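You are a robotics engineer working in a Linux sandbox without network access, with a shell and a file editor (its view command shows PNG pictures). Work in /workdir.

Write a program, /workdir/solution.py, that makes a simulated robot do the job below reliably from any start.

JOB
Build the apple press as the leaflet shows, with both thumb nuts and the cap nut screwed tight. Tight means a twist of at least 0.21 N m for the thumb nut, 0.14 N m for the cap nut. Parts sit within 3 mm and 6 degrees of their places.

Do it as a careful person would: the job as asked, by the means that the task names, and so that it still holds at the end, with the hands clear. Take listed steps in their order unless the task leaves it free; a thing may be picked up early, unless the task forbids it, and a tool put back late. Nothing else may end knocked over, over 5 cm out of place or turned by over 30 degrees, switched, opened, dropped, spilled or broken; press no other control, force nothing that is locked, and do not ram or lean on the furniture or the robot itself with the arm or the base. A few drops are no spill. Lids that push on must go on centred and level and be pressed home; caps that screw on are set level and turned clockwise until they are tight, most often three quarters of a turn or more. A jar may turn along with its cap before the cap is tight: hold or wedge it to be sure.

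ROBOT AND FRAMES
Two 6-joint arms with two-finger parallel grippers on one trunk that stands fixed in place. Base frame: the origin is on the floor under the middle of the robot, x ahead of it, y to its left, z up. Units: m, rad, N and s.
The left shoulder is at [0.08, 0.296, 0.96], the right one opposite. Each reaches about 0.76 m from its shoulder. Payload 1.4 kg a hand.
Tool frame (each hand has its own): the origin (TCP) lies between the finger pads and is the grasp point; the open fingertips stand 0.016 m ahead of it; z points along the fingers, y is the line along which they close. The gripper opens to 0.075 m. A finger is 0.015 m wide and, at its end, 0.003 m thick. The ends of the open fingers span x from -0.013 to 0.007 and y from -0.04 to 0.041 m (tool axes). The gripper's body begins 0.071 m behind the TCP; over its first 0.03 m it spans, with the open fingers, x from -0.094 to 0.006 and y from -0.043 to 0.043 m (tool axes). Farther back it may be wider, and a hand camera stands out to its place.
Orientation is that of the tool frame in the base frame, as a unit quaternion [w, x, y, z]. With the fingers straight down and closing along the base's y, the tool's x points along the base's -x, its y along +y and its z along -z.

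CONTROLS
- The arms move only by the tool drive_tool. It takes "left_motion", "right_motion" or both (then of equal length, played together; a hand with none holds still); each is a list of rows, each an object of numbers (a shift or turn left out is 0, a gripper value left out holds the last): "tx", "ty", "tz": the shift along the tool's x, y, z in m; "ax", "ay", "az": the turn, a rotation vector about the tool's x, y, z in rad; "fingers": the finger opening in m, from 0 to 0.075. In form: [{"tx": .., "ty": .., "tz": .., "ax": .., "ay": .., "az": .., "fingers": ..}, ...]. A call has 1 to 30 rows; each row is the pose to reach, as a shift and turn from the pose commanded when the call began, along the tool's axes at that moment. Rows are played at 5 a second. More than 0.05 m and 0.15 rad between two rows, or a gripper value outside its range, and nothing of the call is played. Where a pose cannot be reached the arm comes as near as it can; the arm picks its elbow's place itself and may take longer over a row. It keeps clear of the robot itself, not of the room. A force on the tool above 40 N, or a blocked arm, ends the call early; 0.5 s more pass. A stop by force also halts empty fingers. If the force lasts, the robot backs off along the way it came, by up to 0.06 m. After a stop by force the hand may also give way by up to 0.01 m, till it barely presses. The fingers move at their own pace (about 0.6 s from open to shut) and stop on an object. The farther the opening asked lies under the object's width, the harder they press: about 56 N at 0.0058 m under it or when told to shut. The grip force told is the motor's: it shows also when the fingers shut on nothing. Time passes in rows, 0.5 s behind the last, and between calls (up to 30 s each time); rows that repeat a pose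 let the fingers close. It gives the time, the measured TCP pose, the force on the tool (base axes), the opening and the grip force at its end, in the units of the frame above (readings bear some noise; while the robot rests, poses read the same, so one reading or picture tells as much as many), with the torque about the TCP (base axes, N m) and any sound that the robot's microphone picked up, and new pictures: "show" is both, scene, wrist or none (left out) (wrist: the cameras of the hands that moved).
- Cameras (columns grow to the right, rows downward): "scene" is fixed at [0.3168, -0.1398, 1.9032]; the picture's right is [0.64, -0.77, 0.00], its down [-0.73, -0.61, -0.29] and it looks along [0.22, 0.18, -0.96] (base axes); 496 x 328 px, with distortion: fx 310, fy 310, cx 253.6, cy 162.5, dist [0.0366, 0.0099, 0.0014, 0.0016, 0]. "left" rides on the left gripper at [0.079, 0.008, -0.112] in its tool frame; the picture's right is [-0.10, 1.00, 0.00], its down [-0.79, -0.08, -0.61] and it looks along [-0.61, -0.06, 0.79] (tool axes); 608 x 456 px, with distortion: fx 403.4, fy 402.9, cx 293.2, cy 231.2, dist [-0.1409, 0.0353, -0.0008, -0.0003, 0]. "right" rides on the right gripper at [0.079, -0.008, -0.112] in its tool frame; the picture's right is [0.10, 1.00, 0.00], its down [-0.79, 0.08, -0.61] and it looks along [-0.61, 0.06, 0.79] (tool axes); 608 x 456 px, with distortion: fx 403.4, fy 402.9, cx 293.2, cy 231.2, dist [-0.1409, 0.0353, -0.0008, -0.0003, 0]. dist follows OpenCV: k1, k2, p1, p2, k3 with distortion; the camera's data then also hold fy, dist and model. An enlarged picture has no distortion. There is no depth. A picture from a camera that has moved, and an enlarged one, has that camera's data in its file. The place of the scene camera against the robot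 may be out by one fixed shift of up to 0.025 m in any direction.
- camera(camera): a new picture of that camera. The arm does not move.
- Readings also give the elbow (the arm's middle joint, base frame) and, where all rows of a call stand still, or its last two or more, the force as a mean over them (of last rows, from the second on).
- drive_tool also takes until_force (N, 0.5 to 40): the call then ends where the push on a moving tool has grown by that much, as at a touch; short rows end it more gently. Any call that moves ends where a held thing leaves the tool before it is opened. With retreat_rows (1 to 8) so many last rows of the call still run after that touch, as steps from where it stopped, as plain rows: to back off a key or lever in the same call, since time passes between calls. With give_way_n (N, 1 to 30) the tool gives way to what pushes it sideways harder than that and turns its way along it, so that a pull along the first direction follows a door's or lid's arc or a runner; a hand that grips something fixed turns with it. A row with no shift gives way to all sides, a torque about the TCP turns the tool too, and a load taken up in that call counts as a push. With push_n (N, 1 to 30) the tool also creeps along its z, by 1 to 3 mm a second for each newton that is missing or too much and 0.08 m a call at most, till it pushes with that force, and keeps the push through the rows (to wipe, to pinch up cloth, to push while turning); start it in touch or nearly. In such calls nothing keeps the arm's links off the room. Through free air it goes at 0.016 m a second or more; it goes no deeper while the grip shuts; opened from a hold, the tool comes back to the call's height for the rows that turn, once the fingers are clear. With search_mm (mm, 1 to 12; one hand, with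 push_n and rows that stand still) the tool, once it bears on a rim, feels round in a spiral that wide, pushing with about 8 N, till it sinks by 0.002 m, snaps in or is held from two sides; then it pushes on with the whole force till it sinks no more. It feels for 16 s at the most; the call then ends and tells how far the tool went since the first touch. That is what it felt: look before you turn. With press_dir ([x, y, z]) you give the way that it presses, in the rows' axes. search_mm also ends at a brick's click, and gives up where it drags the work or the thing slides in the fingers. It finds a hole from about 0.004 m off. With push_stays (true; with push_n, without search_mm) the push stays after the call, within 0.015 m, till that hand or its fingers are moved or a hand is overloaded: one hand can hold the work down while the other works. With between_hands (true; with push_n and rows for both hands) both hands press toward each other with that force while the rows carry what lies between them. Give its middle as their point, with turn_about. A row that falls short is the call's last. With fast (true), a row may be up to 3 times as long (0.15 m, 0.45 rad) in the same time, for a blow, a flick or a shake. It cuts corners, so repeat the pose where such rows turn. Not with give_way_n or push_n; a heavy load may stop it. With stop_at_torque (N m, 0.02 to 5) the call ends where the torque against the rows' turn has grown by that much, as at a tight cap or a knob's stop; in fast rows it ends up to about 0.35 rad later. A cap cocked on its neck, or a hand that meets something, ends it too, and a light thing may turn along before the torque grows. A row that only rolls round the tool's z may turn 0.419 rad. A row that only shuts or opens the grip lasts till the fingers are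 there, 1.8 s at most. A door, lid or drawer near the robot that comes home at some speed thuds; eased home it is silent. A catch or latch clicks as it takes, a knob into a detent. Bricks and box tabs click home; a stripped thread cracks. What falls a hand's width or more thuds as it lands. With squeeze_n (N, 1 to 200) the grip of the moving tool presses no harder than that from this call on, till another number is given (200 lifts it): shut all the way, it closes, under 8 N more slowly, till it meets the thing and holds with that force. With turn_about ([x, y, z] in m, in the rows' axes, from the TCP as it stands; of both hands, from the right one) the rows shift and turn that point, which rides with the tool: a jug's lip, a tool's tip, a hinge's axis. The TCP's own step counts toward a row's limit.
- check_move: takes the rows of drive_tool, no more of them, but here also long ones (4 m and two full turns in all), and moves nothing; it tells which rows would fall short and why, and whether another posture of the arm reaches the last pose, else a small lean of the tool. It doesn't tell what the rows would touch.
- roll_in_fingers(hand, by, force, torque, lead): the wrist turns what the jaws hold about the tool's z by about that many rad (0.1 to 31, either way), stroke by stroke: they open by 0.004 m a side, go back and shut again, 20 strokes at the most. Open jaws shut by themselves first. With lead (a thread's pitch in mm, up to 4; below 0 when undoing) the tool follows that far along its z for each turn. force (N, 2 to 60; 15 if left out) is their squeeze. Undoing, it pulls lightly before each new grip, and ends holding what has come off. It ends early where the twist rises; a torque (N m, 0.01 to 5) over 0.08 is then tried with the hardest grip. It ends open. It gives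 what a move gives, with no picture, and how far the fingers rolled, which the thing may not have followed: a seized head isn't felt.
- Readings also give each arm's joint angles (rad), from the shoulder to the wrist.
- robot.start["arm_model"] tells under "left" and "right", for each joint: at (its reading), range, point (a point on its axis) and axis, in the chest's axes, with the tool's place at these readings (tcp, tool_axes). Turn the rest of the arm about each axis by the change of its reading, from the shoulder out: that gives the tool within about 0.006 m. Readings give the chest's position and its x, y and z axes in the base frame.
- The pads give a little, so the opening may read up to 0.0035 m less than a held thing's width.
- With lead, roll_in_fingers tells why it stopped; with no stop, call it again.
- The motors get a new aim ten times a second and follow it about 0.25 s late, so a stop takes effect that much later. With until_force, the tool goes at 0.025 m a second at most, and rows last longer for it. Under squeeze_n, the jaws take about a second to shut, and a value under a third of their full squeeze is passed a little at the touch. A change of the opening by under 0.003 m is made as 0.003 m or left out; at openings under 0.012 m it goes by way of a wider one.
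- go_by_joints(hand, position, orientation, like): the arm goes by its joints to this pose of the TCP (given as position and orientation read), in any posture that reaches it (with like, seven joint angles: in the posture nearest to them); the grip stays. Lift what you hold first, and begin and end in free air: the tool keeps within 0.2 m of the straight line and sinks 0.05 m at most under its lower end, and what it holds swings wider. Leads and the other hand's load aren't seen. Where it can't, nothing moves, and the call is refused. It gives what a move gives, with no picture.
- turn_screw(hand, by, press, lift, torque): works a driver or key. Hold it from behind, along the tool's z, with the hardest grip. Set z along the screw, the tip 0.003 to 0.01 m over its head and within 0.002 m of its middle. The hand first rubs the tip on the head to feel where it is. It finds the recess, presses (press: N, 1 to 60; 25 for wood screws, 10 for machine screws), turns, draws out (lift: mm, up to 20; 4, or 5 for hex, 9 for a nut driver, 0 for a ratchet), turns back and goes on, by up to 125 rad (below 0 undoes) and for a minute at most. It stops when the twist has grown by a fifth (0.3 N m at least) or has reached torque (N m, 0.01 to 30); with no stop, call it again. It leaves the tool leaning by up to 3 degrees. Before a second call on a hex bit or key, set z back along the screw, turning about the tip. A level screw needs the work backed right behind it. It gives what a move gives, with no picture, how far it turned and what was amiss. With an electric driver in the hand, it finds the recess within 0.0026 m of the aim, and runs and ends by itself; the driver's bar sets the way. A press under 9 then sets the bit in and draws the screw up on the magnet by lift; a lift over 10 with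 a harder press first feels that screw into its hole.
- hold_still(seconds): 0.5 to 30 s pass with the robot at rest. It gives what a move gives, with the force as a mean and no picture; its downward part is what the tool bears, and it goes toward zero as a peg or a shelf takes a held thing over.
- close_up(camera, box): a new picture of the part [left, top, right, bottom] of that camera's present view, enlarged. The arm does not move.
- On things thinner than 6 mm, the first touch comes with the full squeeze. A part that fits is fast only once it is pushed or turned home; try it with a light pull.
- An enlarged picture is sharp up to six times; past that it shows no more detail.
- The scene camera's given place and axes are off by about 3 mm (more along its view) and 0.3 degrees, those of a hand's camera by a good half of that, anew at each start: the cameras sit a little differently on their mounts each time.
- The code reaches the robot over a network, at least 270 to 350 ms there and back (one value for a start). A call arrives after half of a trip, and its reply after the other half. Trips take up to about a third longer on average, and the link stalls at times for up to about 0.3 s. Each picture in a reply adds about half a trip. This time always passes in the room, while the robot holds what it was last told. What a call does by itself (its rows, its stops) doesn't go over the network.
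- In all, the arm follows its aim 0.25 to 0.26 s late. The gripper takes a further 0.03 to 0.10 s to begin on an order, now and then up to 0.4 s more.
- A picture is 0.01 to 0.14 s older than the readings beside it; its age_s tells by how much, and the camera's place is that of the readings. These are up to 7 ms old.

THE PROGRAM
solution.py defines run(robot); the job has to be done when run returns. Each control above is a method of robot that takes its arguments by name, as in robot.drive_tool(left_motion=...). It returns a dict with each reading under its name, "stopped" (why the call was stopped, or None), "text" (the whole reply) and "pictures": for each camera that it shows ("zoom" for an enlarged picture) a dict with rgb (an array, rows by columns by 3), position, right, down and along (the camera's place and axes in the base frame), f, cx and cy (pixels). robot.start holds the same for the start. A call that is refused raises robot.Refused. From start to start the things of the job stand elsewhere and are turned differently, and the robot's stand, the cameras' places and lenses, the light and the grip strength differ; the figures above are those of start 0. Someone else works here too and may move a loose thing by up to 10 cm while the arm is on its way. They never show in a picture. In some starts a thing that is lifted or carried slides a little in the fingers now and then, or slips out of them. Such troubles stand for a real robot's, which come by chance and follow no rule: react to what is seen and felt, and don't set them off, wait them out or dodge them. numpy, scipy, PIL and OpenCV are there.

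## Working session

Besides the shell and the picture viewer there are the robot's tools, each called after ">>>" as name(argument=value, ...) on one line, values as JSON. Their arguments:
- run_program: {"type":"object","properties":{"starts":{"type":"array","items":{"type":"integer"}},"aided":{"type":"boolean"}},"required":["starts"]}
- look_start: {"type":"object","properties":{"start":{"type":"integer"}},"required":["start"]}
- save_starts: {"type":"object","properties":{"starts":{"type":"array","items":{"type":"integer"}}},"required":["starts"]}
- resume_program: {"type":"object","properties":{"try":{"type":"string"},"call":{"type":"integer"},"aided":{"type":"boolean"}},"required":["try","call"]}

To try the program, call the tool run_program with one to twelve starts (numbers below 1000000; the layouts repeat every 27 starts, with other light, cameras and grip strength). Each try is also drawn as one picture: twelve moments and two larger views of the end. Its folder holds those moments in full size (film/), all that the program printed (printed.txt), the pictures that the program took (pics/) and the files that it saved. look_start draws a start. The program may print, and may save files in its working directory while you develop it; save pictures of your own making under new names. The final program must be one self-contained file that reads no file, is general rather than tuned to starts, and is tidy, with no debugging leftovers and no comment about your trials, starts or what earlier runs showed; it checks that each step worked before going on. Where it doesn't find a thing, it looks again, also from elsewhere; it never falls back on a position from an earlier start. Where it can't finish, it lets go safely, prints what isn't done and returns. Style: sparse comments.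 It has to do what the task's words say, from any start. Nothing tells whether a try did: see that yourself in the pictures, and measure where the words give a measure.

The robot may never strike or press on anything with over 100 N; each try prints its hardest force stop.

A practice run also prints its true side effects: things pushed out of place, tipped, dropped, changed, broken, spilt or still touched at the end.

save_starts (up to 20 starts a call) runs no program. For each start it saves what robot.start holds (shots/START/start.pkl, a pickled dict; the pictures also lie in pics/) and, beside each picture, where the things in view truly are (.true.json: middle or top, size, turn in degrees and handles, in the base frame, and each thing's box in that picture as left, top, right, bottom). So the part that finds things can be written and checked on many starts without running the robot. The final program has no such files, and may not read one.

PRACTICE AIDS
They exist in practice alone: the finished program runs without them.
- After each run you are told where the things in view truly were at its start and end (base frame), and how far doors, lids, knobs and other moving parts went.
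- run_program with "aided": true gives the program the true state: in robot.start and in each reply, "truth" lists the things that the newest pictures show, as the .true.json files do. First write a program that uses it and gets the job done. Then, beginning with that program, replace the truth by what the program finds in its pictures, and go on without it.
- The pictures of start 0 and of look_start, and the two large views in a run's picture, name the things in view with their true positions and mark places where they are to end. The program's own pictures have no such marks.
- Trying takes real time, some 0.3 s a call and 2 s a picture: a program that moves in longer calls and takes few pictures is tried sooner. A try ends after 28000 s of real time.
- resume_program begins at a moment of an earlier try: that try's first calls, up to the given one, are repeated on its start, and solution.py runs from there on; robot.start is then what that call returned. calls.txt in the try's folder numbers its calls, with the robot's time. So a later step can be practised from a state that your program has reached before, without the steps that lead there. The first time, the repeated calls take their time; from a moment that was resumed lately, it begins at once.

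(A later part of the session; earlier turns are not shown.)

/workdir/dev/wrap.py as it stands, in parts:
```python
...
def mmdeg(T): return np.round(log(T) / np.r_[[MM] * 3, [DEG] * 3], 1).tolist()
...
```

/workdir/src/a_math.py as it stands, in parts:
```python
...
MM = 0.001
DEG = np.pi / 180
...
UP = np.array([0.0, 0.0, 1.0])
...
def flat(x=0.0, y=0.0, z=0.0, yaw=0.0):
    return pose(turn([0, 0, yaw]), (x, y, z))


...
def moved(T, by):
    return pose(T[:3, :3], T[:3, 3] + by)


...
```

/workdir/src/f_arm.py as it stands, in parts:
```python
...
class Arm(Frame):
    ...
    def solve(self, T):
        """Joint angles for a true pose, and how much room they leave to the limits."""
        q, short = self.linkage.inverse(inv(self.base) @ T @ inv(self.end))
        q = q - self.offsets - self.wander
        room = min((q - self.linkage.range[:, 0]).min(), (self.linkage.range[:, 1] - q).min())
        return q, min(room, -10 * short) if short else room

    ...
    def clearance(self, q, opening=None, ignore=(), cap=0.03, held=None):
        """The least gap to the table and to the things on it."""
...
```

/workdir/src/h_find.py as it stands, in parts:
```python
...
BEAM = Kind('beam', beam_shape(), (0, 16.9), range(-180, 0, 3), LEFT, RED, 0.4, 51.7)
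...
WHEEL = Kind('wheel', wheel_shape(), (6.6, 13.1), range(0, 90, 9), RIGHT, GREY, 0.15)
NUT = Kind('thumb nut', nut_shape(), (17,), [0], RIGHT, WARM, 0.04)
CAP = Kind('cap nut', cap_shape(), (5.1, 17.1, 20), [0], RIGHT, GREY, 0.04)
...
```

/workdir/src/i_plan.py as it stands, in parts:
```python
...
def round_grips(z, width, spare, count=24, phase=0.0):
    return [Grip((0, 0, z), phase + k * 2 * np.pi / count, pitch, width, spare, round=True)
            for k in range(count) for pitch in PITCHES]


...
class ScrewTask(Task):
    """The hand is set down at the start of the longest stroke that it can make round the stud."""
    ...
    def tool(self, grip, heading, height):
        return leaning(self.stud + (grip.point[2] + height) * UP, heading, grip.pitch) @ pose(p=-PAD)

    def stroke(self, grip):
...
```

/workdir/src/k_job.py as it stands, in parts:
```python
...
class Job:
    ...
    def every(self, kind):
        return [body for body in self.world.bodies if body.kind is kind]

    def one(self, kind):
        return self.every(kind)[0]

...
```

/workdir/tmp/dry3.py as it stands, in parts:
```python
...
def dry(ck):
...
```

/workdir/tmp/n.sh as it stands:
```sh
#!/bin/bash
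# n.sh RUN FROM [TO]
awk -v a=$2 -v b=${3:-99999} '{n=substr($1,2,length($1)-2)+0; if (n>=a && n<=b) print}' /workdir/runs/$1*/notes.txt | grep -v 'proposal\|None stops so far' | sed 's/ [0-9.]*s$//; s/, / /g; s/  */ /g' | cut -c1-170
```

View /workdir/start0/pics/000_scene.png

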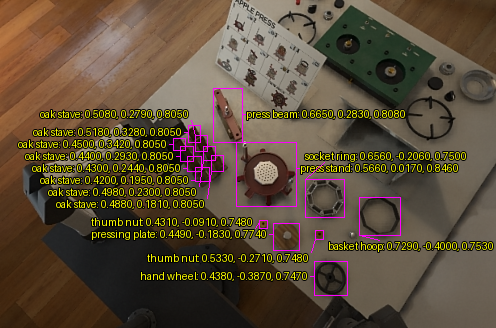

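```bash
cd /workdir; python tmp/ov.py 033 493,494,519,520,537,538 2 1.2; tmp/n.sh 033 569 | grep -v 'spin\|nudge\|trim\|see' | head -30;  tmp/n.sh 033 494 540 | grep spin
```

```text
[569] 1194s error [0.1 0.1 2.2 -0.0 0.0 0.0] sd [0.394 0.391 0.324 0.272 0.345 0.01 ]
[569] 1194s truth [('press beam' [0.513 0.012 0.943] -90.0 0 [0.89 0.997]) ('hand wheel' [0.514 0.012 0.982] 0.0 0 [0.975 0.989])]
[576] 1217s error [0.0 0.1 2.2 0.0 -0.2 0.0] sd [0.386 0.385 0.255 0.251 0.243 0.01 ]
[576] 1217s truth [('press beam' [0.513 0.012 0.943] -90.0 0 [0.89 0.997]) ('hand wheel' [0.513 0.011 0.982] -5.0 0 [0.975 0.989])]
[583] 1239s error [-0.1 -0.1 5.9 -0.3 0.9 0.0] sd [0.392 0.399 0.76 0.467 0.418 0.01 ]
[583] 1239s truth [('press beam' [0.513 0.012 0.943] -90.0 0 [0.89 0.997]) ('hand wheel' [0.513 0.012 0.982] -6.0 0 [0.975 0.989])]
[495] 914s spin 9.0 [ 2.1 -1.6 -2.2] real 12
[496] 918s spin 8.8 [ 3.9 -1.5 -0.1] real 12
[497] 923s spin 8.6 [ 1.2 -1.7 -2.1] real 12
[498] 927s spin 8.4 [ 3.4 -1.3 -1.3] real 11
[499] 931s spin 8.2 [ 3. -1.2 -0.9] real 10
[500] 935s spin 8.0 [ 2.7 -0.6 0.1] real 13
[501] 939s spin 7.8 [ 3.4 -1.9 -1.9] real 11
[502] 943s spin 7.6 [ 3.5 -2.2 -1.8] real 10
[503] 947s spin 7.4 [ 3.7 -1.8 0.4] real 11
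[504] 952s spin 7.2 [ 3.6 -2.2 -2.9] real 13
[505] 956s spin 7.0 [ 3.1 -1.2 0.1] real 11
[506] 960s spin 6.7 [ 3.3 -1.6 -2.3] real 10
[507] 964s spin 6.5 [ 3.2 -1.4 -1. ] real 11
[508] 968s spin 6.3 [ 2.7 -1.7 -1.6] real 11
[509] 972s spin 6.1 [ 4.2 -0.9 -0.2] real 12
[510] 976s spin 5.9 [ 3.5 -1.7 -2.1] real 11
[511] 980s spin 5.7 [ 4.3 -1.1 -2. ] real 13
[512] 985s spin 5.5 [ 2.2 -0.2 0.7] real 14
[513] 989s spin 5.3 [ 4.6 -1.3 -0.7] real 12
[514] 993s spin 5.1 [ 4.8 -1.2 -1.4] real 12
[515] 997s spin 4.9 [ 4.7 -1. -0.4] real 17
[516] 1001s spin 4.7 [ 3.4 -2. -1.9] real 15
[517] 1006s spin 4.5 [ 3.5 -1.3 0.4] real 15
[518] 1010s spin 4.2 [ 3.4 0.1 -1.3] real 13
[521] 1016s spin 4.4 [ 2.6 0.2 -1.5] real 16
[522] 1020s spin 4.2 [ 2.9 0.5 -1.8] real 17
[523] 1024s spin 4.0 [ 3.9 0.2 -2.4] real 15
[524] 1028s spin 3.8 [ 3. -0.3 -2.1] real 16
[525] 1032s spin 3.6 [5.5 1.1 0.6] real 15
[526] 1036s spin 3.4 [ 3.7 0. -1.6] real 17
[527] 1040s spin 3.1 [ 3.9 -0.2 -1.4] real 17
[528] 1044s spin 2.9 [ 4.4 0.1 -0.6] real 17
[529] 1049s spin 2.7 [ 3.1 0.2 -0.2] real 17
[530] 1053s spin 2.5 [ 3.6 0.1 -0.4] real 16
[531] 1057s spin 2.3 [ 2.8 0.4 -1.8] real 18
[532] 1061s spin 2.1 [ 4.2 0.3 -2.2] real 18
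[533] 1065s spin 1.9 [ 3.4 0.1 -1.8] real 17
[534] 1069s spin 1.7 [3.8 0.8 0. ] real 18
[535] 1074s spin 1.5 [4.9 0.8 0.1] real 18
[536] 1078s spin 1.3 [ 3. 0.5 -1.9] real 18
[539] 1084s spin 6.0 [4.3 2.9 0.3] real 17
[540] 1089s spin 5.8 [3.1 2. 0.8] real 17
```

View /workdir/tmp/s.png

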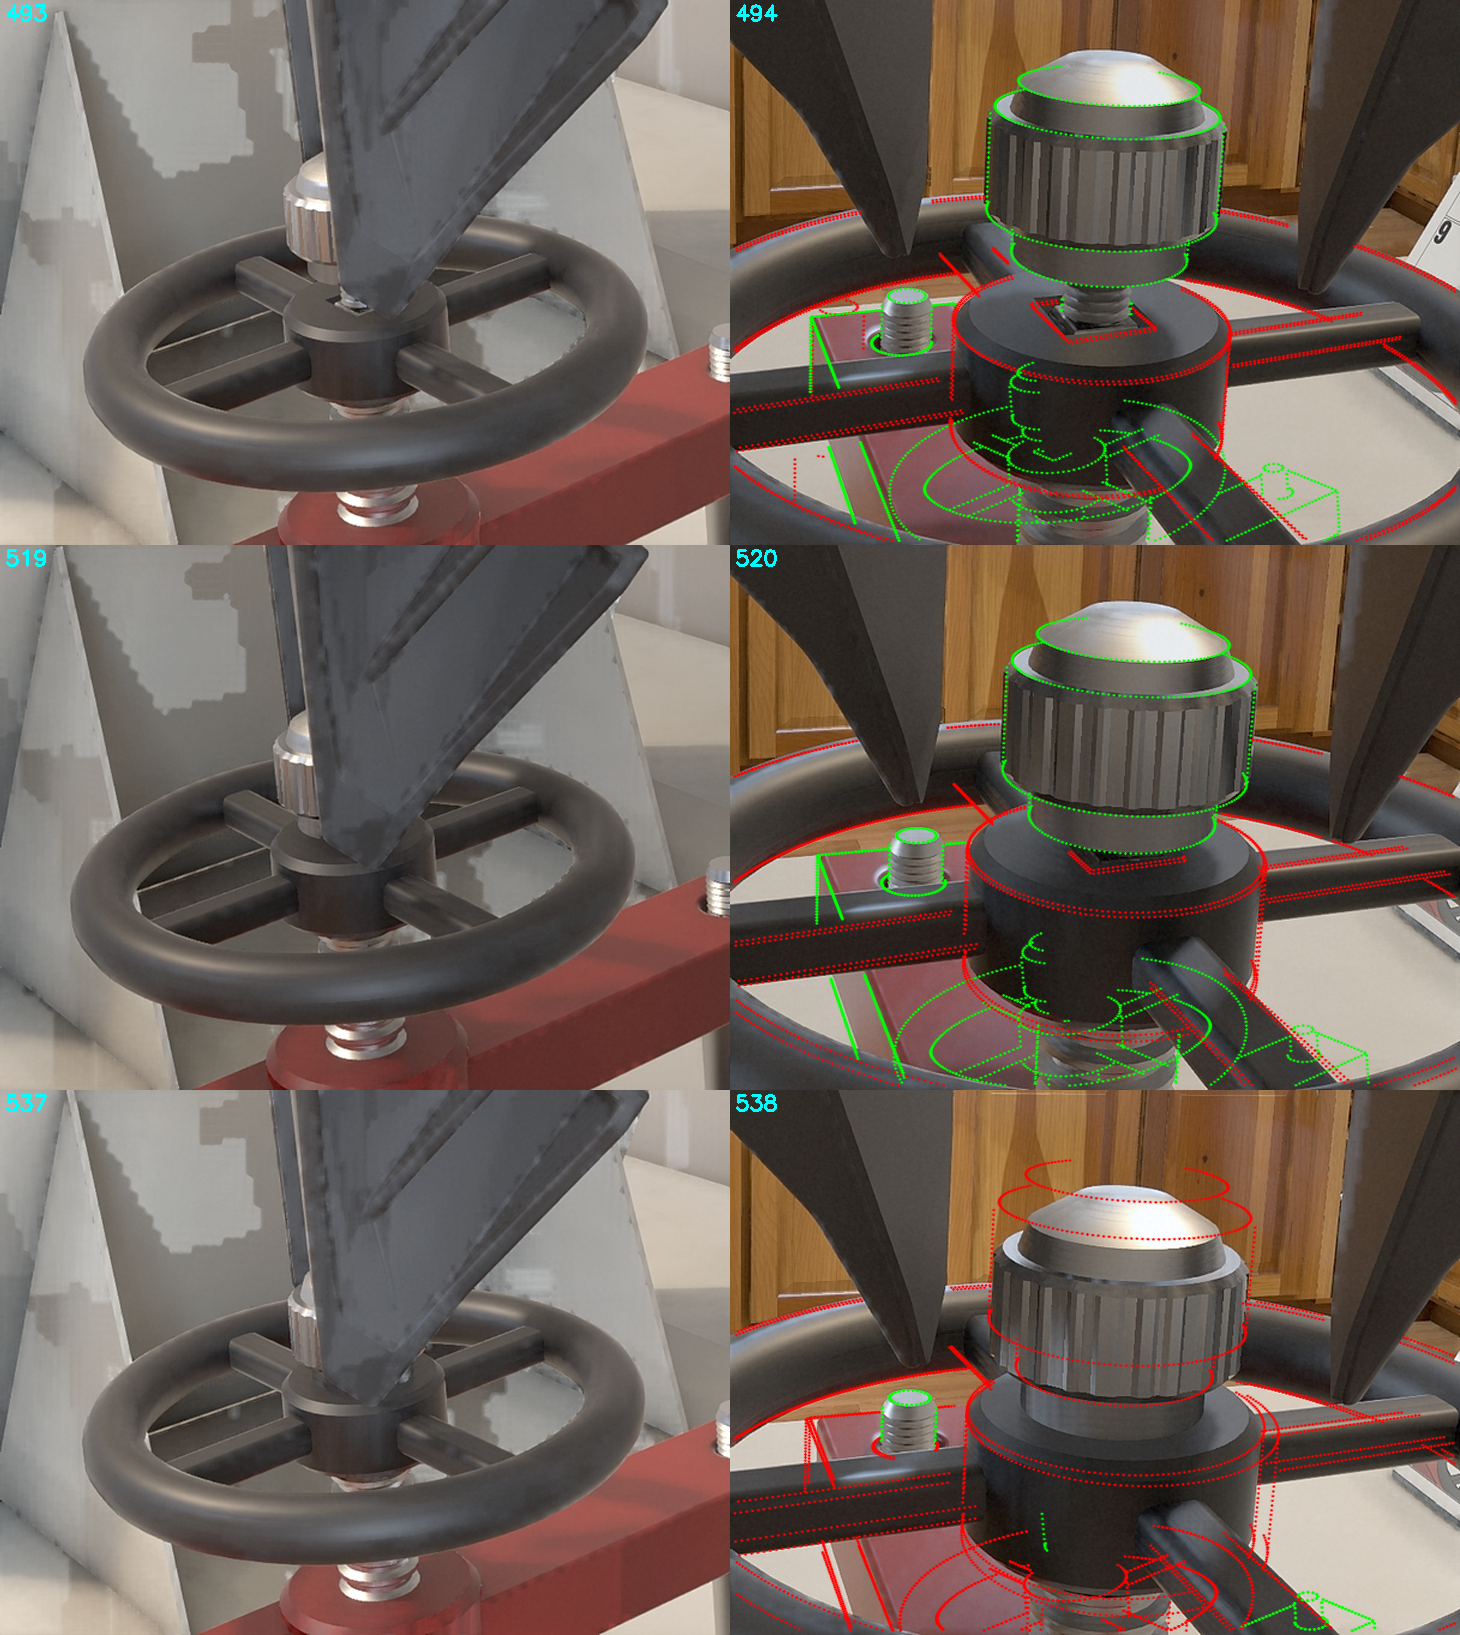

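```bash
cd /workdir; cat dev/off.py; cat tmp/dry3.py; cat dev/ed.py
```

```text
# offline helpers: exec this after building
import glob, os, json, sys
__name__ = 'sol'
exec(compile(open('/workdir/solution.py').read(), '/workdir/solution.py', 'exec'))
def rundir(run): return sorted(glob.glob(f'/workdir/runs/{run}*'))[0]
def unpack(r):
    r = dict(r)
    if 'pictures' in r: r['pictures'] = {c: {**p, 'rgb': cv2.imdecode(p['rgb'], 1)} for c, p in r['pictures'].items()}
    return r
class Done(BaseException): pass
class Fake:
    fake = True
    class Refused(Exception): pass
    def __init__(self, run, stop=10**9):
        self.L, self.M = pickle.load(open(rundir(run) + '/log.pkl', 'rb')); self.start = unpack(self.L[0][2]); self.i = 0; self.stop = stop
    def __getattr__(self, name):
        def call(**kw):
            self.i += 1
            if self.i >= len(self.L) or self.i > self.stop: raise Done()
            n, _, r, _ = self.L[self.i]
            if (n in ('camera', 'close_up')) != (name in ('camera', 'close_up')): print('DIVERGED at', self.i, n, name); raise Done()
            if 'refused' in r: raise self.Refused(r['refused'])
            r = unpack(r)
            if r.get('pictures'): p = list(r['pictures'].values())[0]; r['pictures'] = {k: p for k in ('zoom', 'left', 'right', 'scene')}
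            return r
        return call
def replay(run_, stop=10**9):
    try: run(Fake(run_, stop))
    except Done: pass
def canvas(view, sc=1.0, gam=0.7):
    im = (255 * (view.rgb[:, :, ::-1] / 255.) ** gam).astype(np.uint8)
    return cv2.resize(im, None, fx=sc, fy=sc, interpolation=cv2.INTER_CUBIC if sc >= 1 else cv2.INTER_AREA)
def draw(im, m, sc=1.0, col=(0, 255, 0), T=None):
    if not hasattr(m, 'P'): return im
    for u in m.view.pixels(apply(m.T if T is None else T, m.P)): cv2.circle(im, tuple(np.round(((u + .5) * sc - .5) * 16).astype(int)), 11, col, -1, cv2.LINE_AA, 4)
    return im
def sheet(I, cols, name='tmp/s.png'):
    H = max(i.shape[0] for i in I); W = max(i.shape[1] for i in I)
    I = [cv2.copyMakeBorder(i, 0, H - i.shape[0], 0, W - i.shape[1], 0) for i in I]
    while len(I) % cols: I.append(I[0] * 0)
    cv2.imwrite('/workdir/' + name, np.vstack([np.hstack(I[i:i + cols]) for i in range(0, len(I), cols)]))
def truth_of(s):
    T = {}
    for c in ('scene', 'left', 'right'):
        for t in json.load(open(f'/workdir/shots/{s % 27}/pics/000_{c}.true.json'))['things']: T.setdefault(t['name'], set()).add((*t['centre'], t['yaw']))
    return T
class Shot:
    def __init__(self, s): self.start = pickle.load(open(f'/workdir/shots/{s}/start.pkl', 'rb'))
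import inspect, io, contextlib
def views_of(run_):
    """replays a run; gives {call: (view, camera pose, hand shape, hand pose)} and the world"""
    V = {}; W = []; old = Eyes.shoot
    def shoot(self, camera, *a, **k):
        v = old(self, camera, *a, **k); W[:] = [self.world]
        arm = camera.parent; v.T = camera.T.copy(); v.hand = [(arm.hand.shape, arm.T.copy())] if arm else []; V[_m.ROBOT.n] = v
        return v
    Eyes.shoot = shoot
    global HOOK
    def HOOK(w, v, b, m): v.T = v.camera.T.copy()
    with contextlib.redirect_stdout(io.StringIO()): replay(run_)
    Eyes.shoot = old
    return V, W[0]
def seen_points(v, sh, T, others=(), px=5):
    eye = inv(T)[:3, 3]; P, D = sh.outline(eye, px * norm(eye - sh.centre) / v.f[0]); C = apply(T, P); uv = v.pixels(C)
    ok = v.inside(uv) & (C[:, 2] > 0.02); i = np.flatnonzero(ok); ok[i] = ~sh.hides(P[i], eye)
    for o, To in list(v.hand) + list(others):
        To = inv(To) @ v.T; i = np.flatnonzero(ok); ok[i] = ~o.hides(apply(To, C[i]), To[:3, 3], 0.3 * MM)
    t = v.pixels(apply(T, P + 1e-4 * D)) - uv; t /= norm(t)[:, None] + 1e-12
    return P, uv, np.c_[t[:, 1], -t[:, 0]], ok
def fit_dims(make, views, B, free, par={}, sched=(10, 7, 5, 3, 2, 1.5, 1.2), others=(), body_sd=(5, .3, .05, 3), view_sd=(0.7, 0.1), wp=0.2):
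    par = {**{k: p.default for k, p in inspect.signature(make).parameters.items()}, **par}; p0 = dict(par); nf = len(free); nv = len(views)
    X = np.zeros(6 + 6 * nv); Lw = np.r_[np.full(nf, wp), 1 / np.diag(spread(*body_sd)), np.tile(1 / np.diag(spread(view_sd[0], view_sd[0], view_sd[1], view_sd[1])), nv)] * 8
    def Tof(X, m): return exp(X[6 + 6 * m:12 + 6 * m]) @ inv(views[m].T) @ B @ exp(X[:6])
    div = Shape._divide
    for sig in sched:
        sh = make(**par); shs = [make(**{**par, k: par[k] + 0.02}) for k in free]; Js = []; pos = []; st = []
        for m, v in enumerate(views):
            T = Tof(X, m); rec = []
            def d1(l, s): rec.append(div(l, s)); return rec[-1]
            Shape._divide = staticmethod(d1); P, uv, n, ok = seen_points(v, sh, T, others); J = np.zeros((len(P), nf + len(X))); eye = inv(T)[:3, 3]
            for k, s2 in enumerate(shs):
                it = iter(rec); Shape._divide = staticmethod(lambda l, s: next(it)); P2 = s2.outline(eye, 5 * norm(eye - sh.centre) / v.f[0])[0]
                if len(P2) == len(P): J[:, k] = ((v.pixels(apply(T, P2)) - uv) * n).sum(1) / 0.02
            Shape._divide = staticmethod(div)
            for k in list(range(6)) + list(range(6 + 6 * m, 12 + 6 * m)):
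                X2 = X.copy(); X2[k] += 1e-5; J[:, nf + k] = ((v.pixels(apply(Tof(X2, m), P)) - uv) * n).sum(1) / 1e-5
            a, b = v.peaks(uv[ok], n[ok], 31); Js.append(J[ok]); pos.append(a); st.append(b)
        J = np.vstack(Js); pos = np.vstack(pos); a = np.vstack(st); x = np.zeros(J.shape[1]); off = np.r_[[par[k] - p0[k] for k in free], X]
        for it in range(8):
            w = a * np.exp(-.5 * ((pos - (J @ x)[:, None]) / sig) ** 2); Wt = w.sum(1); r = (w * pos).sum(1) / (Wt + 1e-9); Wt = Wt / (Wt + .15) / sig ** 2
            H = (J.T * Wt) @ J + np.diag(Lw); x = np.linalg.solve(H, (J.T * Wt) @ r - Lw * off)
        for k, key in enumerate(free): par[key] += x[k]
        X += x[nf:]
    sd = np.sqrt(np.diag(np.linalg.inv(H)) * 8)
    print(' '.join(f'{k}={par[k]:.2f}({sd[i]:.2f})' for i, k in enumerate(free)), 'inl', round(float((Wt * sig ** 2).mean()), 2), 'body', mmdeg(exp(X[:6])))
    return par, [Tof(X, m) for m in range(nv)], B @ exp(X[:6])
def overlay(v, sh, T, sc=1.0, others=(), im=None, col=(0, 255, 0)):
    im = canvas(v, sc) if im is None else im; P, uv, n, ok = seen_points(v, sh, T, others, 5 / sc)
    for u in uv[ok]: cv2.circle(im, tuple(np.round(((u + .5) * sc - .5) * 16).astype(int)), 11, col, -1, cv2.LINE_AA, 4)
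    return im
exec(open('/workdir/dev/off.py').read())
# dry run on an ideal robot from a checkpoint
class Ideal:
    class Refused(Exception): pass
    start = {}
    def reply(self):
        r = {'stopped': None, 'text': '', 'time_s': 0}
        for a in self.job.world.arms:
            T = moved(a.linkage.forward(self.q[a.side])[0], a.linkage.foot)
            r.update({a.side + '_position': T[:3, 3], a.side + '_orientation': to_quaternion(T[:3, :3]), a.side + '_grip_width': self.w[a.side], a.side + '_grasp_force': 0, a.side + '_contact_force': [0, 0, 0], a.side + '_mean force': [0, 0, 0], a.side + '_wrist_torque': [0, 0, 0]})
        return r
    def drive_tool(self, **kw):
        for a in self.job.world.arms:
            rows = kw.get(a.side + '_motion')
            if rows:
                T0 = a.linkage.forward(a.command)[0]
                for row in rows:
                    c = a.linkage.inverse(T0 @ exp(np.array([row[k] for k in ('tx', 'ty', 'tz', 'ax', 'ay', 'az')])))[0]
                    q = self.q[a.side]; d = a.drag(q, 0); c = c - d * a.bias - a.load(q); d = d * a.friction
                    self.q[a.side] = np.clip(q, c - d, c + d)
                    if 'fingers' in row: self.w[a.side] = row['fingers'] or self.job.last_width
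        return self.reply()
    def go_by_joints(self, **kw): return self.reply()
    def hold_still(self, **kw): return self.reply()
    def camera(self, **kw): return {'text': ''}
def dry(ck):
    rb = Ideal(); _m.ROBOT = Recorder(rb); job = rb.job = pickle.load(open(glob.glob(ck)[0], 'rb'))
    for arm in job.world.arms: arm.__dict__.setdefault('extra', np.zeros((2, 6)))
    job.__dict__.setdefault('edge', 0.37)
    rb.q = {a.side: a.q.copy() for a in job.world.arms}; rb.w = {a.side: a.width for a in job.world.arms}
    Screwing.gauge = lambda self, h: (self.nut.put(self.task.parent, flat(z=h) @ self.seat, spread(1, 1, 1, 1)), h)[1]
    Screwing.tighten = lambda self: None
    osw = Handler.swing
    Handler.swing = lambda self, task, *a: min(osw(self, task, *a), task.entry if isinstance(task, ScrewTask) else 9)
    class M: good = True; quality = 0.9; count = 100
    class V:
        def __init__(s, c): s.camera = c
    Eyes.shoot = lambda self, c, *a, **k: V(c)
    World.observe = lambda self, *a, **k: M
    oc = Handler.close
    def close(self, arm, grip, *a, **k): job.last_width = grip.width - MM; return oc(self, arm, grip, *a, **k)
    Handler.close = close
    return job
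if sys.argv[1:]:
    job = dry(f'/workdir/runs/{sys.argv[1]}*/ck_*_{sys.argv[2]}.pkl')
    for name, step in job.steps()[job.progress:][:int(sys.argv[3])]:
        t = time.process_time(); note('STEP', name); step(); print('cpu', time.process_time() - t)
def edit(p,*pairs):
    p='/workdir/'+p; s=open(p).read()
    for a,b in pairs:
        assert s.count(a)==1,(p,s.count(a),a)
        s=s.replace(a,b)
    open(p,'w').write(s)
```

```bash
cd /workdir; cat > tmp/st.py <<'E'
import sys; sys.argv=sys.argv[:1]
exec(open('/workdir/tmp/dry3.py').read())
job = dry('/workdir/runs/033*/ck_*_wheel.pkl')
print(mmdeg(job.stand.T)); print(job.right.linkage.range.T)
beam = job.one(BEAM)
for arm, name in ((job.right,'cap'),(job.left,'cap'),(job.right,'nut'),(job.left,'nut')):
    if name=='cap':
        task = ScrewTask(arm, job.every(CAP), round_grips(12, 26.2, 9), beam, [flat(z=64 * MM)], [7], thread=1.25, torque=0.14)
    else:
        stud = max((flat(x, 0, 203 * MM) for x in (-98.5 * MM, 98.5 * MM)), key=lambda T: arm.sign * (job.stand.T @ T)[1, 3])
        task = ScrewTask(arm, job.every(NUT), round_grips(12, 29.5, 9), job.stand, [stud], [9], thread=1.5, torque=0.21)
        task.bodies += job.every(WHEEL)
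    print(arm.side, name)
    for grip in task.grips[:9]:
        ahead = np.arctan2(*(task.tool(grip, 0, 0)[:3, 3] - arm.linkage.foot)[1::-1]); row=[]
        for h in np.arange(-80,81,10):
            T = task.tool(grip, ahead+h*DEG, 0); q,room=arm.solve(T); r2=arm.solve(moved(T,0.02*UP))[1]
            c=arm.clearance(q, grip.loose, task.bodies, 0.011, held=()); c2=arm.clearance(arm.solve(moved(T, 0.012 * UP))[0], grip.loose, task.bodies, 0.011, held=())
            row.append(f'{min(room,r2):5.2f}/{c/MM:2.0f}/{c2/MM:2.0f}')
        print(f'{grip.pitch/DEG:3.0f}', ' '.join(row), task.stroke(grip) is not None and round(-np.diff(task.stroke(grip))[0]/DEG))
E
python tmp/st.py
```

```text
[512.5, 13.6, 740.1, -0.1, -0.1, -89.8]
[[-3.019 -1.536  0.34  -1.536  0.035 -2.059]
 [ 2.583  2.059  3.054  1.536  3.107  2.059]]
right cap
 10 -0.97/-1/ 4 -0.97/-3/ 2 -0.96/-3/ 0 -0.96/-2/-1 -0.95/-1/-1 -0.95/-3/ 1 -0.95/-1/ 4 -0.94/ 1/ 7 -0.94/ 1/ 9 -0.94/ 1/ 7 -0.94/-1/ 3 -0.94/-1/ 0 -0.94/-1/-1 -0.94/-1/-2 -0.95/-2/-1 -0.95/-2/-0 -0.95/-2/ 2 False
 18 -0.93/-4/ 1 -0.87/-4/-2 -0.82/-1/-2 -0.78/-2/-2 -0.73/-1/-3 -0.70/-1/-2 -0.68/-2/-2 -0.66/-2/-2 -0.65/-1/-3 -0.65/-2/-2 -0.67/-3/-2 -0.69/-2/-2 -0.72/-2/-3 -0.76/-2/-3 -0.80/-1/-2 -0.85/-3/-2 -0.91/-2/-0 False
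 25 -0.89/-2/-2 -0.78/-2/-1 -0.68/-0/-1 -0.59/-1/ 1 -0.51/-2/-3 -0.44/-1/-1 -0.39/ 1/ 2 -0.36/ 0/ 5 -0.35/-0/ 6 -0.35/-0/ 6 -0.38/-0/ 2 -0.43/-0/-0 -0.49/-1/-3 -0.57/-2/ 2 -0.66/ 1/-0 -0.76/-2/-2 -0.86/-3/-3 False
 32 -0.84/-3/-1 -0.68/ 1/ 1 -0.53/-3/ 1 -0.39/-5/-1 -0.27/-4/ 4 -0.17/ 1/ 8 -0.10/ 4/11 -0.10/ 4/11 -0.10/ 4/11 -0.10/ 4/11 -0.10/ 4/11 -0.15/ 2/ 9 -0.25/-3/ 5 -0.37/-6/-1 -0.50/-3/ 1 -0.66/ 3/ 3 -0.82/-2/-3 False
 40 -0.80/-3/-3 -0.58/ 1/ 4 -0.37/-6/-1 -0.18/ 0/ 4 -0.10/ 4/11  0.32/ 4/11  0.48/ 4/11  0.55/ 4/11  0.58/ 4/11  0.56/ 4/11  0.49/ 4/11  0.35/ 4/11 -0.02/ 4/11 -0.16/ 2/ 6 -0.35/-6/ 0 -0.56/ 2/ 3 -0.77/-3/-3 60
 48 -0.76/-2/-2 -0.49/-3/ 1 -0.21/-2/ 1  0.12/ 4/11  0.51/ 4/11  0.70/ 4/11  0.81/ 4/11  0.87/ 4/11  0.89/ 4/11  0.88/ 4/11  0.82/ 4/11  0.72/ 4/11  0.54/ 4/11  0.20/ 4/11 -0.19/-0/ 3 -0.46/-5/-1 -0.74/-1/-1 100
 55 -0.73/-1/-1 -0.39/-6/-1 -0.10/ 4/11  0.53/ 4/11  0.79/ 4/11  0.95/ 4/11  1.05/ 4/11  1.11/ 4/11  1.13/ 4/11  1.12/ 4/11  1.06/ 4/11  0.97/ 4/11  0.81/ 4/11  0.57/ 4/11 -0.10/ 4/11 -0.36/-6/ 0 -0.71/ 1/ 1 100
 63 -0.71/-2/-1 -0.29/-5/-0  0.36/ 3/11  0.63/ 3/11  0.77/ 3/11  0.94/ 4/11  1.13/ 3/11  1.31/ 3/11  1.32/ 3/11  1.32/ 3/11  1.14/ 3/11  0.95/ 3/11  0.78/ 3/11  0.63/ 4/11  0.41/ 4/11 -0.26/-4/-2 -0.69/-1/ 1 120
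 70 -0.72/-2/-3 -0.19/-1/ 2  0.40/ 4/11  0.53/ 4/11  0.69/ 4/11  0.88/ 4/11  1.09/ 4/11  1.18/ 4/11  1.16/ 4/11  1.17/ 4/11  1.10/ 4/11  0.89/ 4/11  0.70/ 4/11  0.53/ 4/11  0.39/ 4/11 -0.15/ 1/ 3 -0.70/-3/-1 120
left cap
 10 -0.89/-3/-2 -0.88/-3/-3 -0.88/-2/-3 -0.88/-2/-3 -0.88/-2/-1 -0.88/-3/-2 -0.88/-2/ 0 -0.88/-1/ 3 -0.88/ 2/ 6 -0.89/-1/ 2 -0.89/-2/ 0 -0.89/-3/-2 -0.89/-2/-3 -0.90/-3/-3 -0.90/-2/-4 -0.90/-2/-1 -0.90/-2/-1 False
 18 -0.84/-2/-3 -0.79/-2/-2 -0.74/-2/-2 -0.70/-2/-2 -0.66/-2/-1 -0.63/-2/-1 -0.61/-2/-2 -0.60/-3/-3 -0.59/-3/-2 -0.60/-3/-2 -0.62/-2/-1 -0.64/-2/-0 -0.67/-1/-0 -0.71/-2/-1 -0.76/-1/-2 -0.81/-2/-1 -0.86/-3/-2 False
 25 -0.80/-2/-2 -0.70/ 2/-1 -0.60/ 2/ 4 -0.51/-3/-2 -0.43/-2/-1 -0.37/-1/ 3 -0.32/-0/ 4 -0.30/ 1/ 6 -0.29/ 1/ 8 -0.30/ 0/ 5 -0.33/-1/ 4 -0.38/-1/ 2 -0.44/-2/-1 -0.52/-3/-0 -0.61/ 3/ 3 -0.71/ 1/-1 -0.82/-3/-2 False
 32 -0.76/-1/-2 -0.60/ 4/ 6 -0.45/-6/-2 -0.31/-6/ 2 -0.19/ 0/ 5 -0.10/ 5/11 -0.10/ 4/11  0.06/ 4/11  0.11/ 4/11  0.04/ 4/11 -0.10/ 4/11 -0.10/ 5/11 -0.20/-0/ 5 -0.32/-6/ 1 -0.46/-5/-2 -0.61/ 3/ 7 -0.77/-1/-2 False
 40 -0.72/ 1/ 0 -0.50/-2/ 2 -0.29/-5/-1 -0.10/ 4/10  0.21/ 4/11  0.44/ 4/11  0.56/ 4/11  0.63/ 4/11  0.65/ 4/11  0.62/ 4/11  0.56/ 4/11  0.43/ 4/11  0.17/ 4/11 -0.12/ 4/ 9 -0.31/-6/ 0 -0.51/-1/ 3 -0.73/ 0/-0 80
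 48 -0.68/ 3/ 2 -0.40/-6/-2 -0.13/ 2/ 7  0.32/ 4/11  0.60/ 4/11  0.77/ 4/11  0.87/ 4/11  0.92/ 4/11  0.94/ 4/11  0.92/ 4/11  0.86/ 4/11  0.76/ 4/11  0.59/ 4/11  0.30/ 4/11 -0.14/ 2/ 6 -0.41/-5/-1 -0.69/ 3/ 2 100
 55 -0.65/ 3/ 4 -0.31/-6/ 0  0.14/ 4/11  0.62/ 4/11  0.83/ 4/11  0.98/ 4/11  1.10/ 4/11  1.16/ 4/11  1.17/ 4/11  1.16/ 4/11  1.10/ 4/11  1.00/ 4/11  0.85/ 4/11  0.61/ 4/11  0.10/ 4/11 -0.31/-7/ 1 -0.66/ 2/ 4 120
 63 -0.64/ 1/ 4 -0.21/-2/ 0  0.47/ 4/11  0.59/ 4/11  0.74/ 3/11  0.91/ 3/11  1.10/ 3/11  1.30/ 3/11  1.28/ 3/11  1.30/ 3/11  1.16/ 3/11  0.97/ 3/11  0.80/ 4/11  0.66/ 3/11  0.46/ 3/11 -0.21/-2/ 0 -0.64/ 1/ 5 120
 70 -0.66/-1/ 3 -0.11/ 3/ 7  0.36/ 4/11  0.49/ 4/11  0.66/ 4/11  0.85/ 4/11  1.06/ 4/11  1.14/ 4/11  1.12/ 4/11  1.14/ 4/11  1.12/ 4/11  0.91/ 4/11  0.72/ 4/11  0.56/ 4/11  0.42/ 4/11 -0.11/ 2/ 6 -0.65/-1/ 3 120
right nut
 10 -0.31/-6/-0 -0.31/-6/-0 -0.30/-5/ 3 -0.30/-5/ 4 -0.29/-4/ 4 -0.29/-4/ 5 -0.29/-1/ 6 -0.28/ 0/ 8 -0.28/ 3/10 -0.28/ 3/ 8 -0.28/ 1/ 7 -0.28/-1/ 5 -0.28/-4/ 5 -0.28/-4/ 4 -0.29/-5/ 2 -0.29/-5/ 1 -0.29/-5/-1 False
 18 -0.27/-4/-2 -0.21/-1/ 0 -0.16/ 1/ 5 -0.11/ 3/10 -0.10/ 4/11 -0.10/ 4/11 -0.10/ 4/11 -0.01/ 4/11  0.04/ 4/11  0.02/ 4/11 -0.10/ 4/11 -0.10/ 4/11 -0.10/ 4/11 -0.10/ 5/11 -0.14/ 2/ 7 -0.19/-0/ 2 -0.25/-3/-2 False
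 25 -0.23/-2/-1 -0.15/ 3/ 7 -0.10/ 4/11  0.15/ 4/11  0.28/ 4/11  0.37/ 4/11  0.44/ 4/11  0.47/ 4/11  0.49/ 4/11  0.48/ 4/11  0.44/ 4/11  0.38/ 4/11  0.30/ 4/11  0.18/ 5/11 -0.04/ 5/11 -0.15/ 5/11 -0.22/-1/ 0 100
 32 -0.22/ 0/ 1 -0.13/ 4/11  0.19/ 4/11  0.38/ 4/11  0.52/ 4/11  0.62/ 4/11  0.69/ 4/11  0.74/ 4/11  0.75/ 4/11  0.74/ 4/11  0.70/ 4/11  0.63/ 4/11  0.53/ 4/11  0.39/ 5/11  0.21/ 6/11 -0.13/ 5/11 -0.22/ 1/ 3 120
 40 -0.23/ 1/ 4  0.05/ 4/11  0.35/ 4/11  0.56/ 4/11  0.72/ 4/11  0.85/ 4/11  0.93/ 4/11  0.98/ 4/11  1.00/ 4/11  0.98/ 4/11  0.94/ 4/11  0.86/ 4/11  0.74/ 4/11  0.58/ 5/11  0.37/ 5/11  0.09/ 5/11 -0.23/ 3/ 7 130
 48 -0.25/ 2/ 5  0.16/ 4/11  0.49/ 4/11  0.74/ 4/11  0.93/ 4/11  1.07/ 4/11  1.16/ 4/11  1.21/ 4/11  1.23/ 4/11  1.22/ 4/11  1.17/ 4/11  1.08/ 4/11  0.94/ 4/11  0.75/ 5/11  0.51/ 5/11  0.18/ 4/11 -0.25/ 4/ 9 140
 55 -0.28/ 2/ 6  0.24/ 4/11  0.63/ 4/11  0.72/ 4/11  0.85/ 4/11  1.00/ 4/11  1.16/ 4/11  1.15/ 4/11  1.13/ 4/11  1.14/ 4/11  1.17/ 4/11  1.00/ 4/11  0.85/ 4/11  0.73/ 4/11  0.63/ 4/11  0.26/ 4/11 -0.29/ 4/10 140
 63 -0.34/ 2/ 6  0.30/ 3/11  0.50/ 3/11  0.61/ 3/11  0.75/ 3/11  0.92/ 3/11  1.04/ 3/11  0.99/ 3/11  0.97/ 3/11  0.99/ 3/11  1.03/ 3/11  0.93/ 3/11  0.76/ 4/11  0.61/ 4/11  0.51/ 4/11  0.33/ 4/11 -0.34/ 3/ 9 140
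 70 -0.44/ 1/ 4  0.32/ 4/11  0.38/ 4/11  0.50/ 4/11  0.67/ 4/11  0.86/ 4/11  0.91/ 4/11  0.86/ 4/11  0.84/ 4/11  0.85/ 4/11  0.90/ 4/11  0.87/ 4/11  0.68/ 4/11  0.51/ 4/11  0.38/ 4/11  0.32/ 4/11 -0.45/ 2/ 5 140
left nut
 10 -0.28/-4/-2 -0.25/-4/-0 -0.25/-4/ 3 -0.25/-4/ 5 -0.25/-3/ 6 -0.25/-1/ 6 -0.25/ 1/ 7 -0.25/ 3/ 8 -0.25/ 1/ 9 -0.26/-1/ 7 -0.26/-3/ 6 -0.26/-4/ 5 -0.26/-4/ 5 -0.27/-4/ 5 -0.27/-4/ 2 -0.27/-4/ 0 -0.29/-5/-3 False
 18 -0.27/-2/ 0 -0.22/ 1/ 5 -0.18/ 5/ 9 -0.14/ 4/11 -0.10/ 4/11 -0.03/ 4/11  0.05/ 4/11  0.08/ 4/11  0.09/ 4/11  0.08/ 4/11  0.03/ 4/11 -0.10/ 4/11 -0.10/ 4/11 -0.14/ 4/11 -0.18/ 2/ 8 -0.23/-0/ 3 -0.28/-3/-1 False
 25 -0.27/ 0/ 3 -0.20/ 5/11 -0.01/ 5/11  0.16/ 4/11  0.27/ 4/11  0.35/ 4/11  0.41/ 4/11  0.44/ 4/11  0.45/ 4/11  0.44/ 4/11  0.40/ 4/11  0.34/ 4/11  0.26/ 4/11  0.14/ 4/11 -0.05/ 4/11 -0.20/ 4/10 -0.27/-1/ 1 100
 32 -0.27/ 3/ 6 -0.07/ 5/11  0.19/ 5/11  0.36/ 4/11  0.49/ 4/11  0.59/ 4/11  0.66/ 4/11  0.70/ 4/11  0.71/ 4/11  0.70/ 4/11  0.66/ 4/11  0.58/ 4/11  0.48/ 4/11  0.35/ 4/11  0.17/ 4/11 -0.12/ 4/11 -0.28/ 1/ 5 120
 40 -0.28/ 4/10  0.07/ 4/11  0.34/ 4/11  0.54/ 4/11  0.70/ 4/11  0.81/ 4/11  0.90/ 4/11  0.94/ 4/11  0.96/ 4/11  0.94/ 4/11  0.89/ 4/11  0.81/ 4/11  0.69/ 4/11  0.53/ 4/11  0.32/ 4/11  0.04/ 4/11 -0.29/ 3/ 7 120
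 48 -0.30/ 4/11  0.16/ 4/11  0.47/ 4/11  0.71/ 4/11  0.90/ 4/11  1.03/ 3/11  1.12/ 3/11  1.18/ 3/11  1.19/ 3/11  1.17/ 3/11  1.12/ 3/11  1.03/ 3/11  0.89/ 3/11  0.70/ 3/11  0.45/ 3/11  0.14/ 3/11 -0.31/ 3/ 8 140
 55 -0.34/ 3/11  0.23/ 4/11  0.60/ 4/11  0.70/ 4/11  0.82/ 3/11  0.97/ 3/11  1.14/ 3/11  1.13/ 3/11  1.11/ 3/11  1.13/ 3/11  1.17/ 3/11  1.03/ 3/11  0.88/ 3/11  0.75/ 3/11  0.59/ 3/11  0.21/ 3/11 -0.34/ 3/ 9 140
 63 -0.40/ 3/11  0.29/ 4/11  0.47/ 4/11  0.58/ 3/11  0.73/ 3/11  0.90/ 3/11  1.02/ 3/11  0.97/ 3/11  0.96/ 3/11  0.97/ 3/11  1.02/ 3/11  0.95/ 3/11  0.78/ 3/11  0.64/ 3/11  0.53/ 3/11  0.27/ 3/11 -0.40/ 3/ 9 140
 70 -0.51/ 2/ 7  0.29/ 4/11  0.35/ 4/11  0.48/ 3/11  0.64/ 3/11  0.84/ 3/11  0.88/ 3/11  0.84/ 3/11  0.82/ 3/11  0.84/ 3/11  0.89/ 3/11  0.89/ 3/11  0.70/ 3/11  0.53/ 3/11  0.41/ 3/11  0.32/ 3/11 -0.50/-0/ 6 140
```

```bash
cd /workdir; grep -h 'closed' runs/0[12]*/notes.txt | awk '{print $NF}' | sort -n | uniq -c | awk '{printf "%s ", $2}'; echo; for r in 030 032; do tmp/n.sh $r 432 | grep -v 'see\|nudge\|trim' | tail -42 | cut -c1-150; echo; done
```

```text
55.4 55.5 55.7 55.8 55.9 56.0 56.3 56.4 56.6 56.7 56.8 56.9 57.0 57.1 57.2 57.3 57.5 
[492] 942s drive_tool: None right joints allow a turn about the tool's z of: [0.873 -3.142]
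[493] 943s drive_tool: None right joints allow a turn about the tool's z of: [0.873 -3.142]
[495] 943s error [-0.8 -1.7 5.3 -0.3 -0.3 -119.4] sd [0.515 0.154 0.242 0.198 0.275 2.131]
[495] 943s truth {'name': 'thumb nut' 'centre': [0.568 -0.198 0.748] 'size': [0.029 0.029 0.017] 'yaw': -73.0 'tilt': 0 'foot_top_z': [0.74 0.757]}
[495] 943s truth {'name': 'thumb nut' 'centre': [0.514 -0.086 0.957] 'size': [0.029 0.029 0.017] 'yaw': 14.0 'tilt': 0 'foot_top_z': [0.949 0.966]}
[496] 950s drive_tool: None right joints allow a turn about the tool's z of: [3.316 -0.873]
[496] 950s back [-1.1 -0.1 -0.8]
[497] 952s drive_tool: None right joints allow a turn about the tool's z of: [3.316 -0.873]
[497] 952s closed 29.0 of 29.5 57.0
[498] 960s drive_tool: None right joints allow a turn about the tool's z of: [0.873 -0.873]
[498] 960s stroke 6 None turned -119.9 of -120 lag [ -4. -9. 18. -20. -17. -3.] [0.12 0.14 0.15] [-10.1 -8.7 -0.4] [-0.8 -1.7 5.3 -0.3 -0.3 -119.4]
[499] 961s drive_tool: None right joints allow a turn about the tool's z of: [0.873 -0.873]
[500] 962s drive_tool: None right joints allow a turn about the tool's z of: [0.873 -0.873]
[502] 962s error [-0.8 -1.7 4.8 -0.3 -0.4 -119.1] sd [0.499 0.15 0.237 0.196 0.278 2.069]
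[502] 962s truth {'name': 'thumb nut' 'centre': [0.568 -0.198 0.748] 'size': [0.029 0.029 0.017] 'yaw': -73.0 'tilt': 0 'foot_top_z': [0.74 0.757]}
[502] 962s truth {'name': 'thumb nut' 'centre': [0.514 -0.086 0.957] 'size': [0.029 0.029 0.017] 'yaw': -105.0 'tilt': 0 'foot_top_z': [0.948 0.965]}
[503] 969s drive_tool: None right joints allow a turn about the tool's z of: [0.873 -0.873]
[503] 969s back [-1.7 -0. 0.1]
[504] 970s drive_tool: None right joints allow a turn about the tool's z of: [0.873 -0.873]
[504] 970s closed 29.0 of 29.5 57.1
[505] 978s drive_tool: None right joints allow a turn about the tool's z of: [0.873 -0.873]
[505] 978s stroke 7 None turned -119.8 of -120 lag [ -1. 1. -6. -1. -11. -3.] [0.09 0.03 0.1] [-10.2 -9.0 -0.8] [-0.8 -1.7 4.8 -0.3 -0.4 -119.1]
[506] 979s drive_tool: None right joints allow a turn about the tool's z of: [0.873 -0.873]
[507] 980s drive_tool: None right joints allow a turn about the tool's z of: [0.873 -0.873]
[509] 980s error [-0.8 -1.8 4.3 -0.4 -0.3 -118.8] sd [0.507 0.15 0.24 0.197 0.278 2.037]
[509] 980s truth {'name': 'thumb nut' 'centre': [0.568 -0.198 0.748] 'size': [0.029 0.029 0.017] 'yaw': -73.0 'tilt': 0 'foot_top_z': [0.74 0.757]}
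[509] 980s truth {'name': 'thumb nut' 'centre': [0.514 -0.086 0.956] 'size': [0.029 0.029 0.017] 'yaw': 136.0 'tilt': 0 'foot_top_z': [0.948 0.965]}
[510] 987s drive_tool: None right joints allow a turn about the tool's z of: [0.873 -0.873]
[510] 987s back [-0.6 0.1 1.3]
[511] 989s drive_tool: None right joints allow a turn about the tool's z of: [0.873 -0.873]
[511] 989s closed 28.7 of 29.5 56.8
[512] 996s drive_tool: None right joints allow a turn about the tool's z of: [0.873 -3.316]
[512] 996s stroke 8 None turned -119.5 of -120 lag [ 0. 6. -19. 11. -5. -9.] [0.05 0.08 0.11] [-9.4 -8.1 -0.1] [-0.8 -1.8 4.3 -0.4 -0.3 -118.8]
[513] 997s drive_tool: None right joints allow a turn about the tool's z of: [0.873 -3.142]
[514] 998s drive_tool: None right joints allow a turn about the tool's z of: [0.873 -3.142]
[516] 998s error [-0.6 -1.5 3.9 -0.3 -0.2 -118.9] sd [0.513 0.15 0.243 0.197 0.276 2.029]
[516] 998s truth {'name': 'thumb nut' 'centre': [0.568 -0.198 0.748] 'size': [0.029 0.029 0.017] 'yaw': -73.0 'tilt': 0 'foot_top_z': [0.74 0.757]}
[516] 998s truth {'name': 'thumb nut' 'centre': [0.514 -0.086 0.956] 'size': [0.029 0.029 0.017] 'yaw': 18.0 'tilt': 0 'foot_top_z': [0.947 0.964]}
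[517] 1005s drive_tool: None right joints allow a turn about the tool's z of: [0.873 -0.873]
[517] 1005s back [-0.3 -0. -0. ]
[518] 1007s drive_tool: None right joints allow a turn about the tool's z of: [0.873 -0.873]
[518] 1007s closed 28.7 of 29.5 57.3

[581] 1055s closed 28.4 of 29.5 57.2
[581] 1055s real 6.2
[582] 1057s step 8 lag [ -5. 4. -6. -1. -16. -42.] [0.13 0.27 0.6] [11.9 2.3 3.0] 57.0
[583] 1057s truth [([0.501 0.012 0.846] -90.0 0.74) ([0.514 -0.086 0.951] 112.0 0.943)]
[584] 1059s step 16 lag [ -1. 1. -0. -8. -9. -60.] [0.01 0.21 0.76] [11.6 2.6 4.9] 57.1
[585] 1059s truth [([0.501 0.012 0.846] -90.0 0.74) ([0.514 -0.086 0.951] 106.0 0.943)]
[586] 1061s step 24 lag [ -0. 5. -9. 6. -12. -51.] [-0.08 0.13 0.6] [11.4 2.6 2.8] 57.1
[587] 1061s truth [([0.501 0.012 0.846] -90.0 0.74) ([0.514 -0.086 0.951] 105.0 0.943)]
[588] 1063s closed 29.0 of 29.5 56.9
[589] 1064s step 32 lag [ 1. 0. -1. 3. -7. -33.] [0.02 0.13 0.37] [11.1 2.2 3.5] 57.5
[590] 1064s truth [([0.501 0.012 0.846] -90.0 0.74) ([0.514 -0.086 0.951] 105.0 0.943)]
[591] 1067s step 40 lag [ -1. 7. -16. 26. -14. -27.] [0.0 0.16 0.41] [10.7 2.6 3.2] 57.0
[592] 1067s truth [([0.501 0.012 0.846] -90.0 0.74) ([0.514 -0.086 0.951] 105.0 0.943)]
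[593] 1069s step 48 lag [ -2. -1. -1. 12. -25. -62.] [0.13 0.21 0.84] [10.2 1.6 1.6] 56.7
[594] 1069s truth [([0.501 0.012 0.846] -90.0 0.74) ([0.514 -0.086 0.951] 104.0 0.943)]
[595] 1071s step 56 lag [ -2. -0. -3. 14. -19. -54.] [0.03 0.22 0.64] [10.7 3.5 3.2] 56.8
[596] 1071s truth [([0.501 0.012 0.846] -90.0 0.74) ([0.514 -0.086 0.951] 104.0 0.943)]
[597] 1073s step 64 lag [ -2. 3. -6. 10. -10. -29.] [0.07 -0.08 0.41] [-2.1 -3.4 -0.6] 57.3
[598] 1073s truth [([0.501 0.012 0.846] -90.0 0.74) ([0.514 -0.086 0.951] 104.0 0.943)]
[599] 1075s step 72 lag [ -3. -2. 1. 7. -13. -31.] [0.13 -0.01 0.48] [-6.6 -6.3 0.1] 57.2
[600] 1075s truth [([0.501 0.012 0.846] -90.0 0.74) ([0.514 -0.086 0.951] 103.0 0.943)]
[601] 1077s step 80 lag [ -6. -0. -3. 15. -27. -66.] [0.28 0.05 0.88] [-6.3 -7.7 0.6] 56.9
[602] 1077s truth [([0.501 0.012 0.846] -90.0 0.74) ([0.514 -0.086 0.951] 103.0 0.943)]
[603] 1079s step 88 lag [ -5. -2. 3. 3. -21. -52.] [0.15 0.05 0.59] [-7.8 -7.7 -0.5] 56.9
[604] 1079s truth [([0.501 0.012 0.846] -90.0 0.74) ([0.514 -0.086 0.951] 103.0 0.943)]
[605] 1082s step 96 lag [ -3. -1. 3. -2. -8. -24.] [0.14 -0.06 0.31] [-5.2 -7.0 0.6] 57.8
[606] 1082s truth [([0.501 0.012 0.846] -90.0 0.74) ([0.514 -0.086 0.951] 102.0 0.943)]
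[607] 1084s step 104 lag [ -5. -7. 12. -5. -9. -31.] [0.2 -0.04 0.54] [-8.1 -9.1 1.1] 56.7
[608] 1084s truth [([0.501 0.012 0.846] -90.0 0.74) ([0.514 -0.086 0.951] 102.0 0.943)]
[609] 1086s step 112 lag [ -5. 4. -8. 16. -11. -64.] [0.18 0.0 0.77] [-8.2 -9.7 0.2] 57.1
[610] 1086s truth [([0.501 0.012 0.846] -90.0 0.74) ([0.514 -0.086 0.951] 102.0 0.943)]
[611] 1088s step 120 lag [ -2. 7. -12. 11. -7. -44.] [0.19 0.03 0.53] [-9.6 -10.0 -0.4] 56.7
[612] 1088s truth [([0.501 0.012 0.846] -90.0 0.74) ([0.514 -0.086 0.951] 102.0 0.943)]
[615] 1095s back 2 [0.1 0.4 2. ] real 9.2
[616] 1096s closed 29.0 of 29.5 56.7
[616] 1096s real 5.8
[617] 1098s step 8 lag [ 2. 3. 1. 1. -3. -14.] [-0.03 0.14 0.24] [12.2 2.3 4.2] 54.9
[618] 1098s truth [([0.501 0.012 0.846] -90.0 0.74) ([0.514 -0.086 0.951] 102.0 0.943)]
[619] 1100s step 16 lag [ 2. 8. -10. 13. -10. -35.] [-0.03 0.14 0.5] [11.4 2.3 4.4] 53.2
[620] 1100s truth [([0.501 0.012 0.846] -90.0 0.74) ([0.514 -0.086 0.951] 102.0 0.943)]
[621] 1102s step 24 lag [ 1. -2. 4. 2. -21. -60.] [-0.01 0.26 0.73] [12.5 2.3 3.3] 54.8
[622] 1102s truth [([0.501 0.012 0.846] -90.0 0.74) ([0.514 -0.086 0.951] 101.0 0.943)]
```

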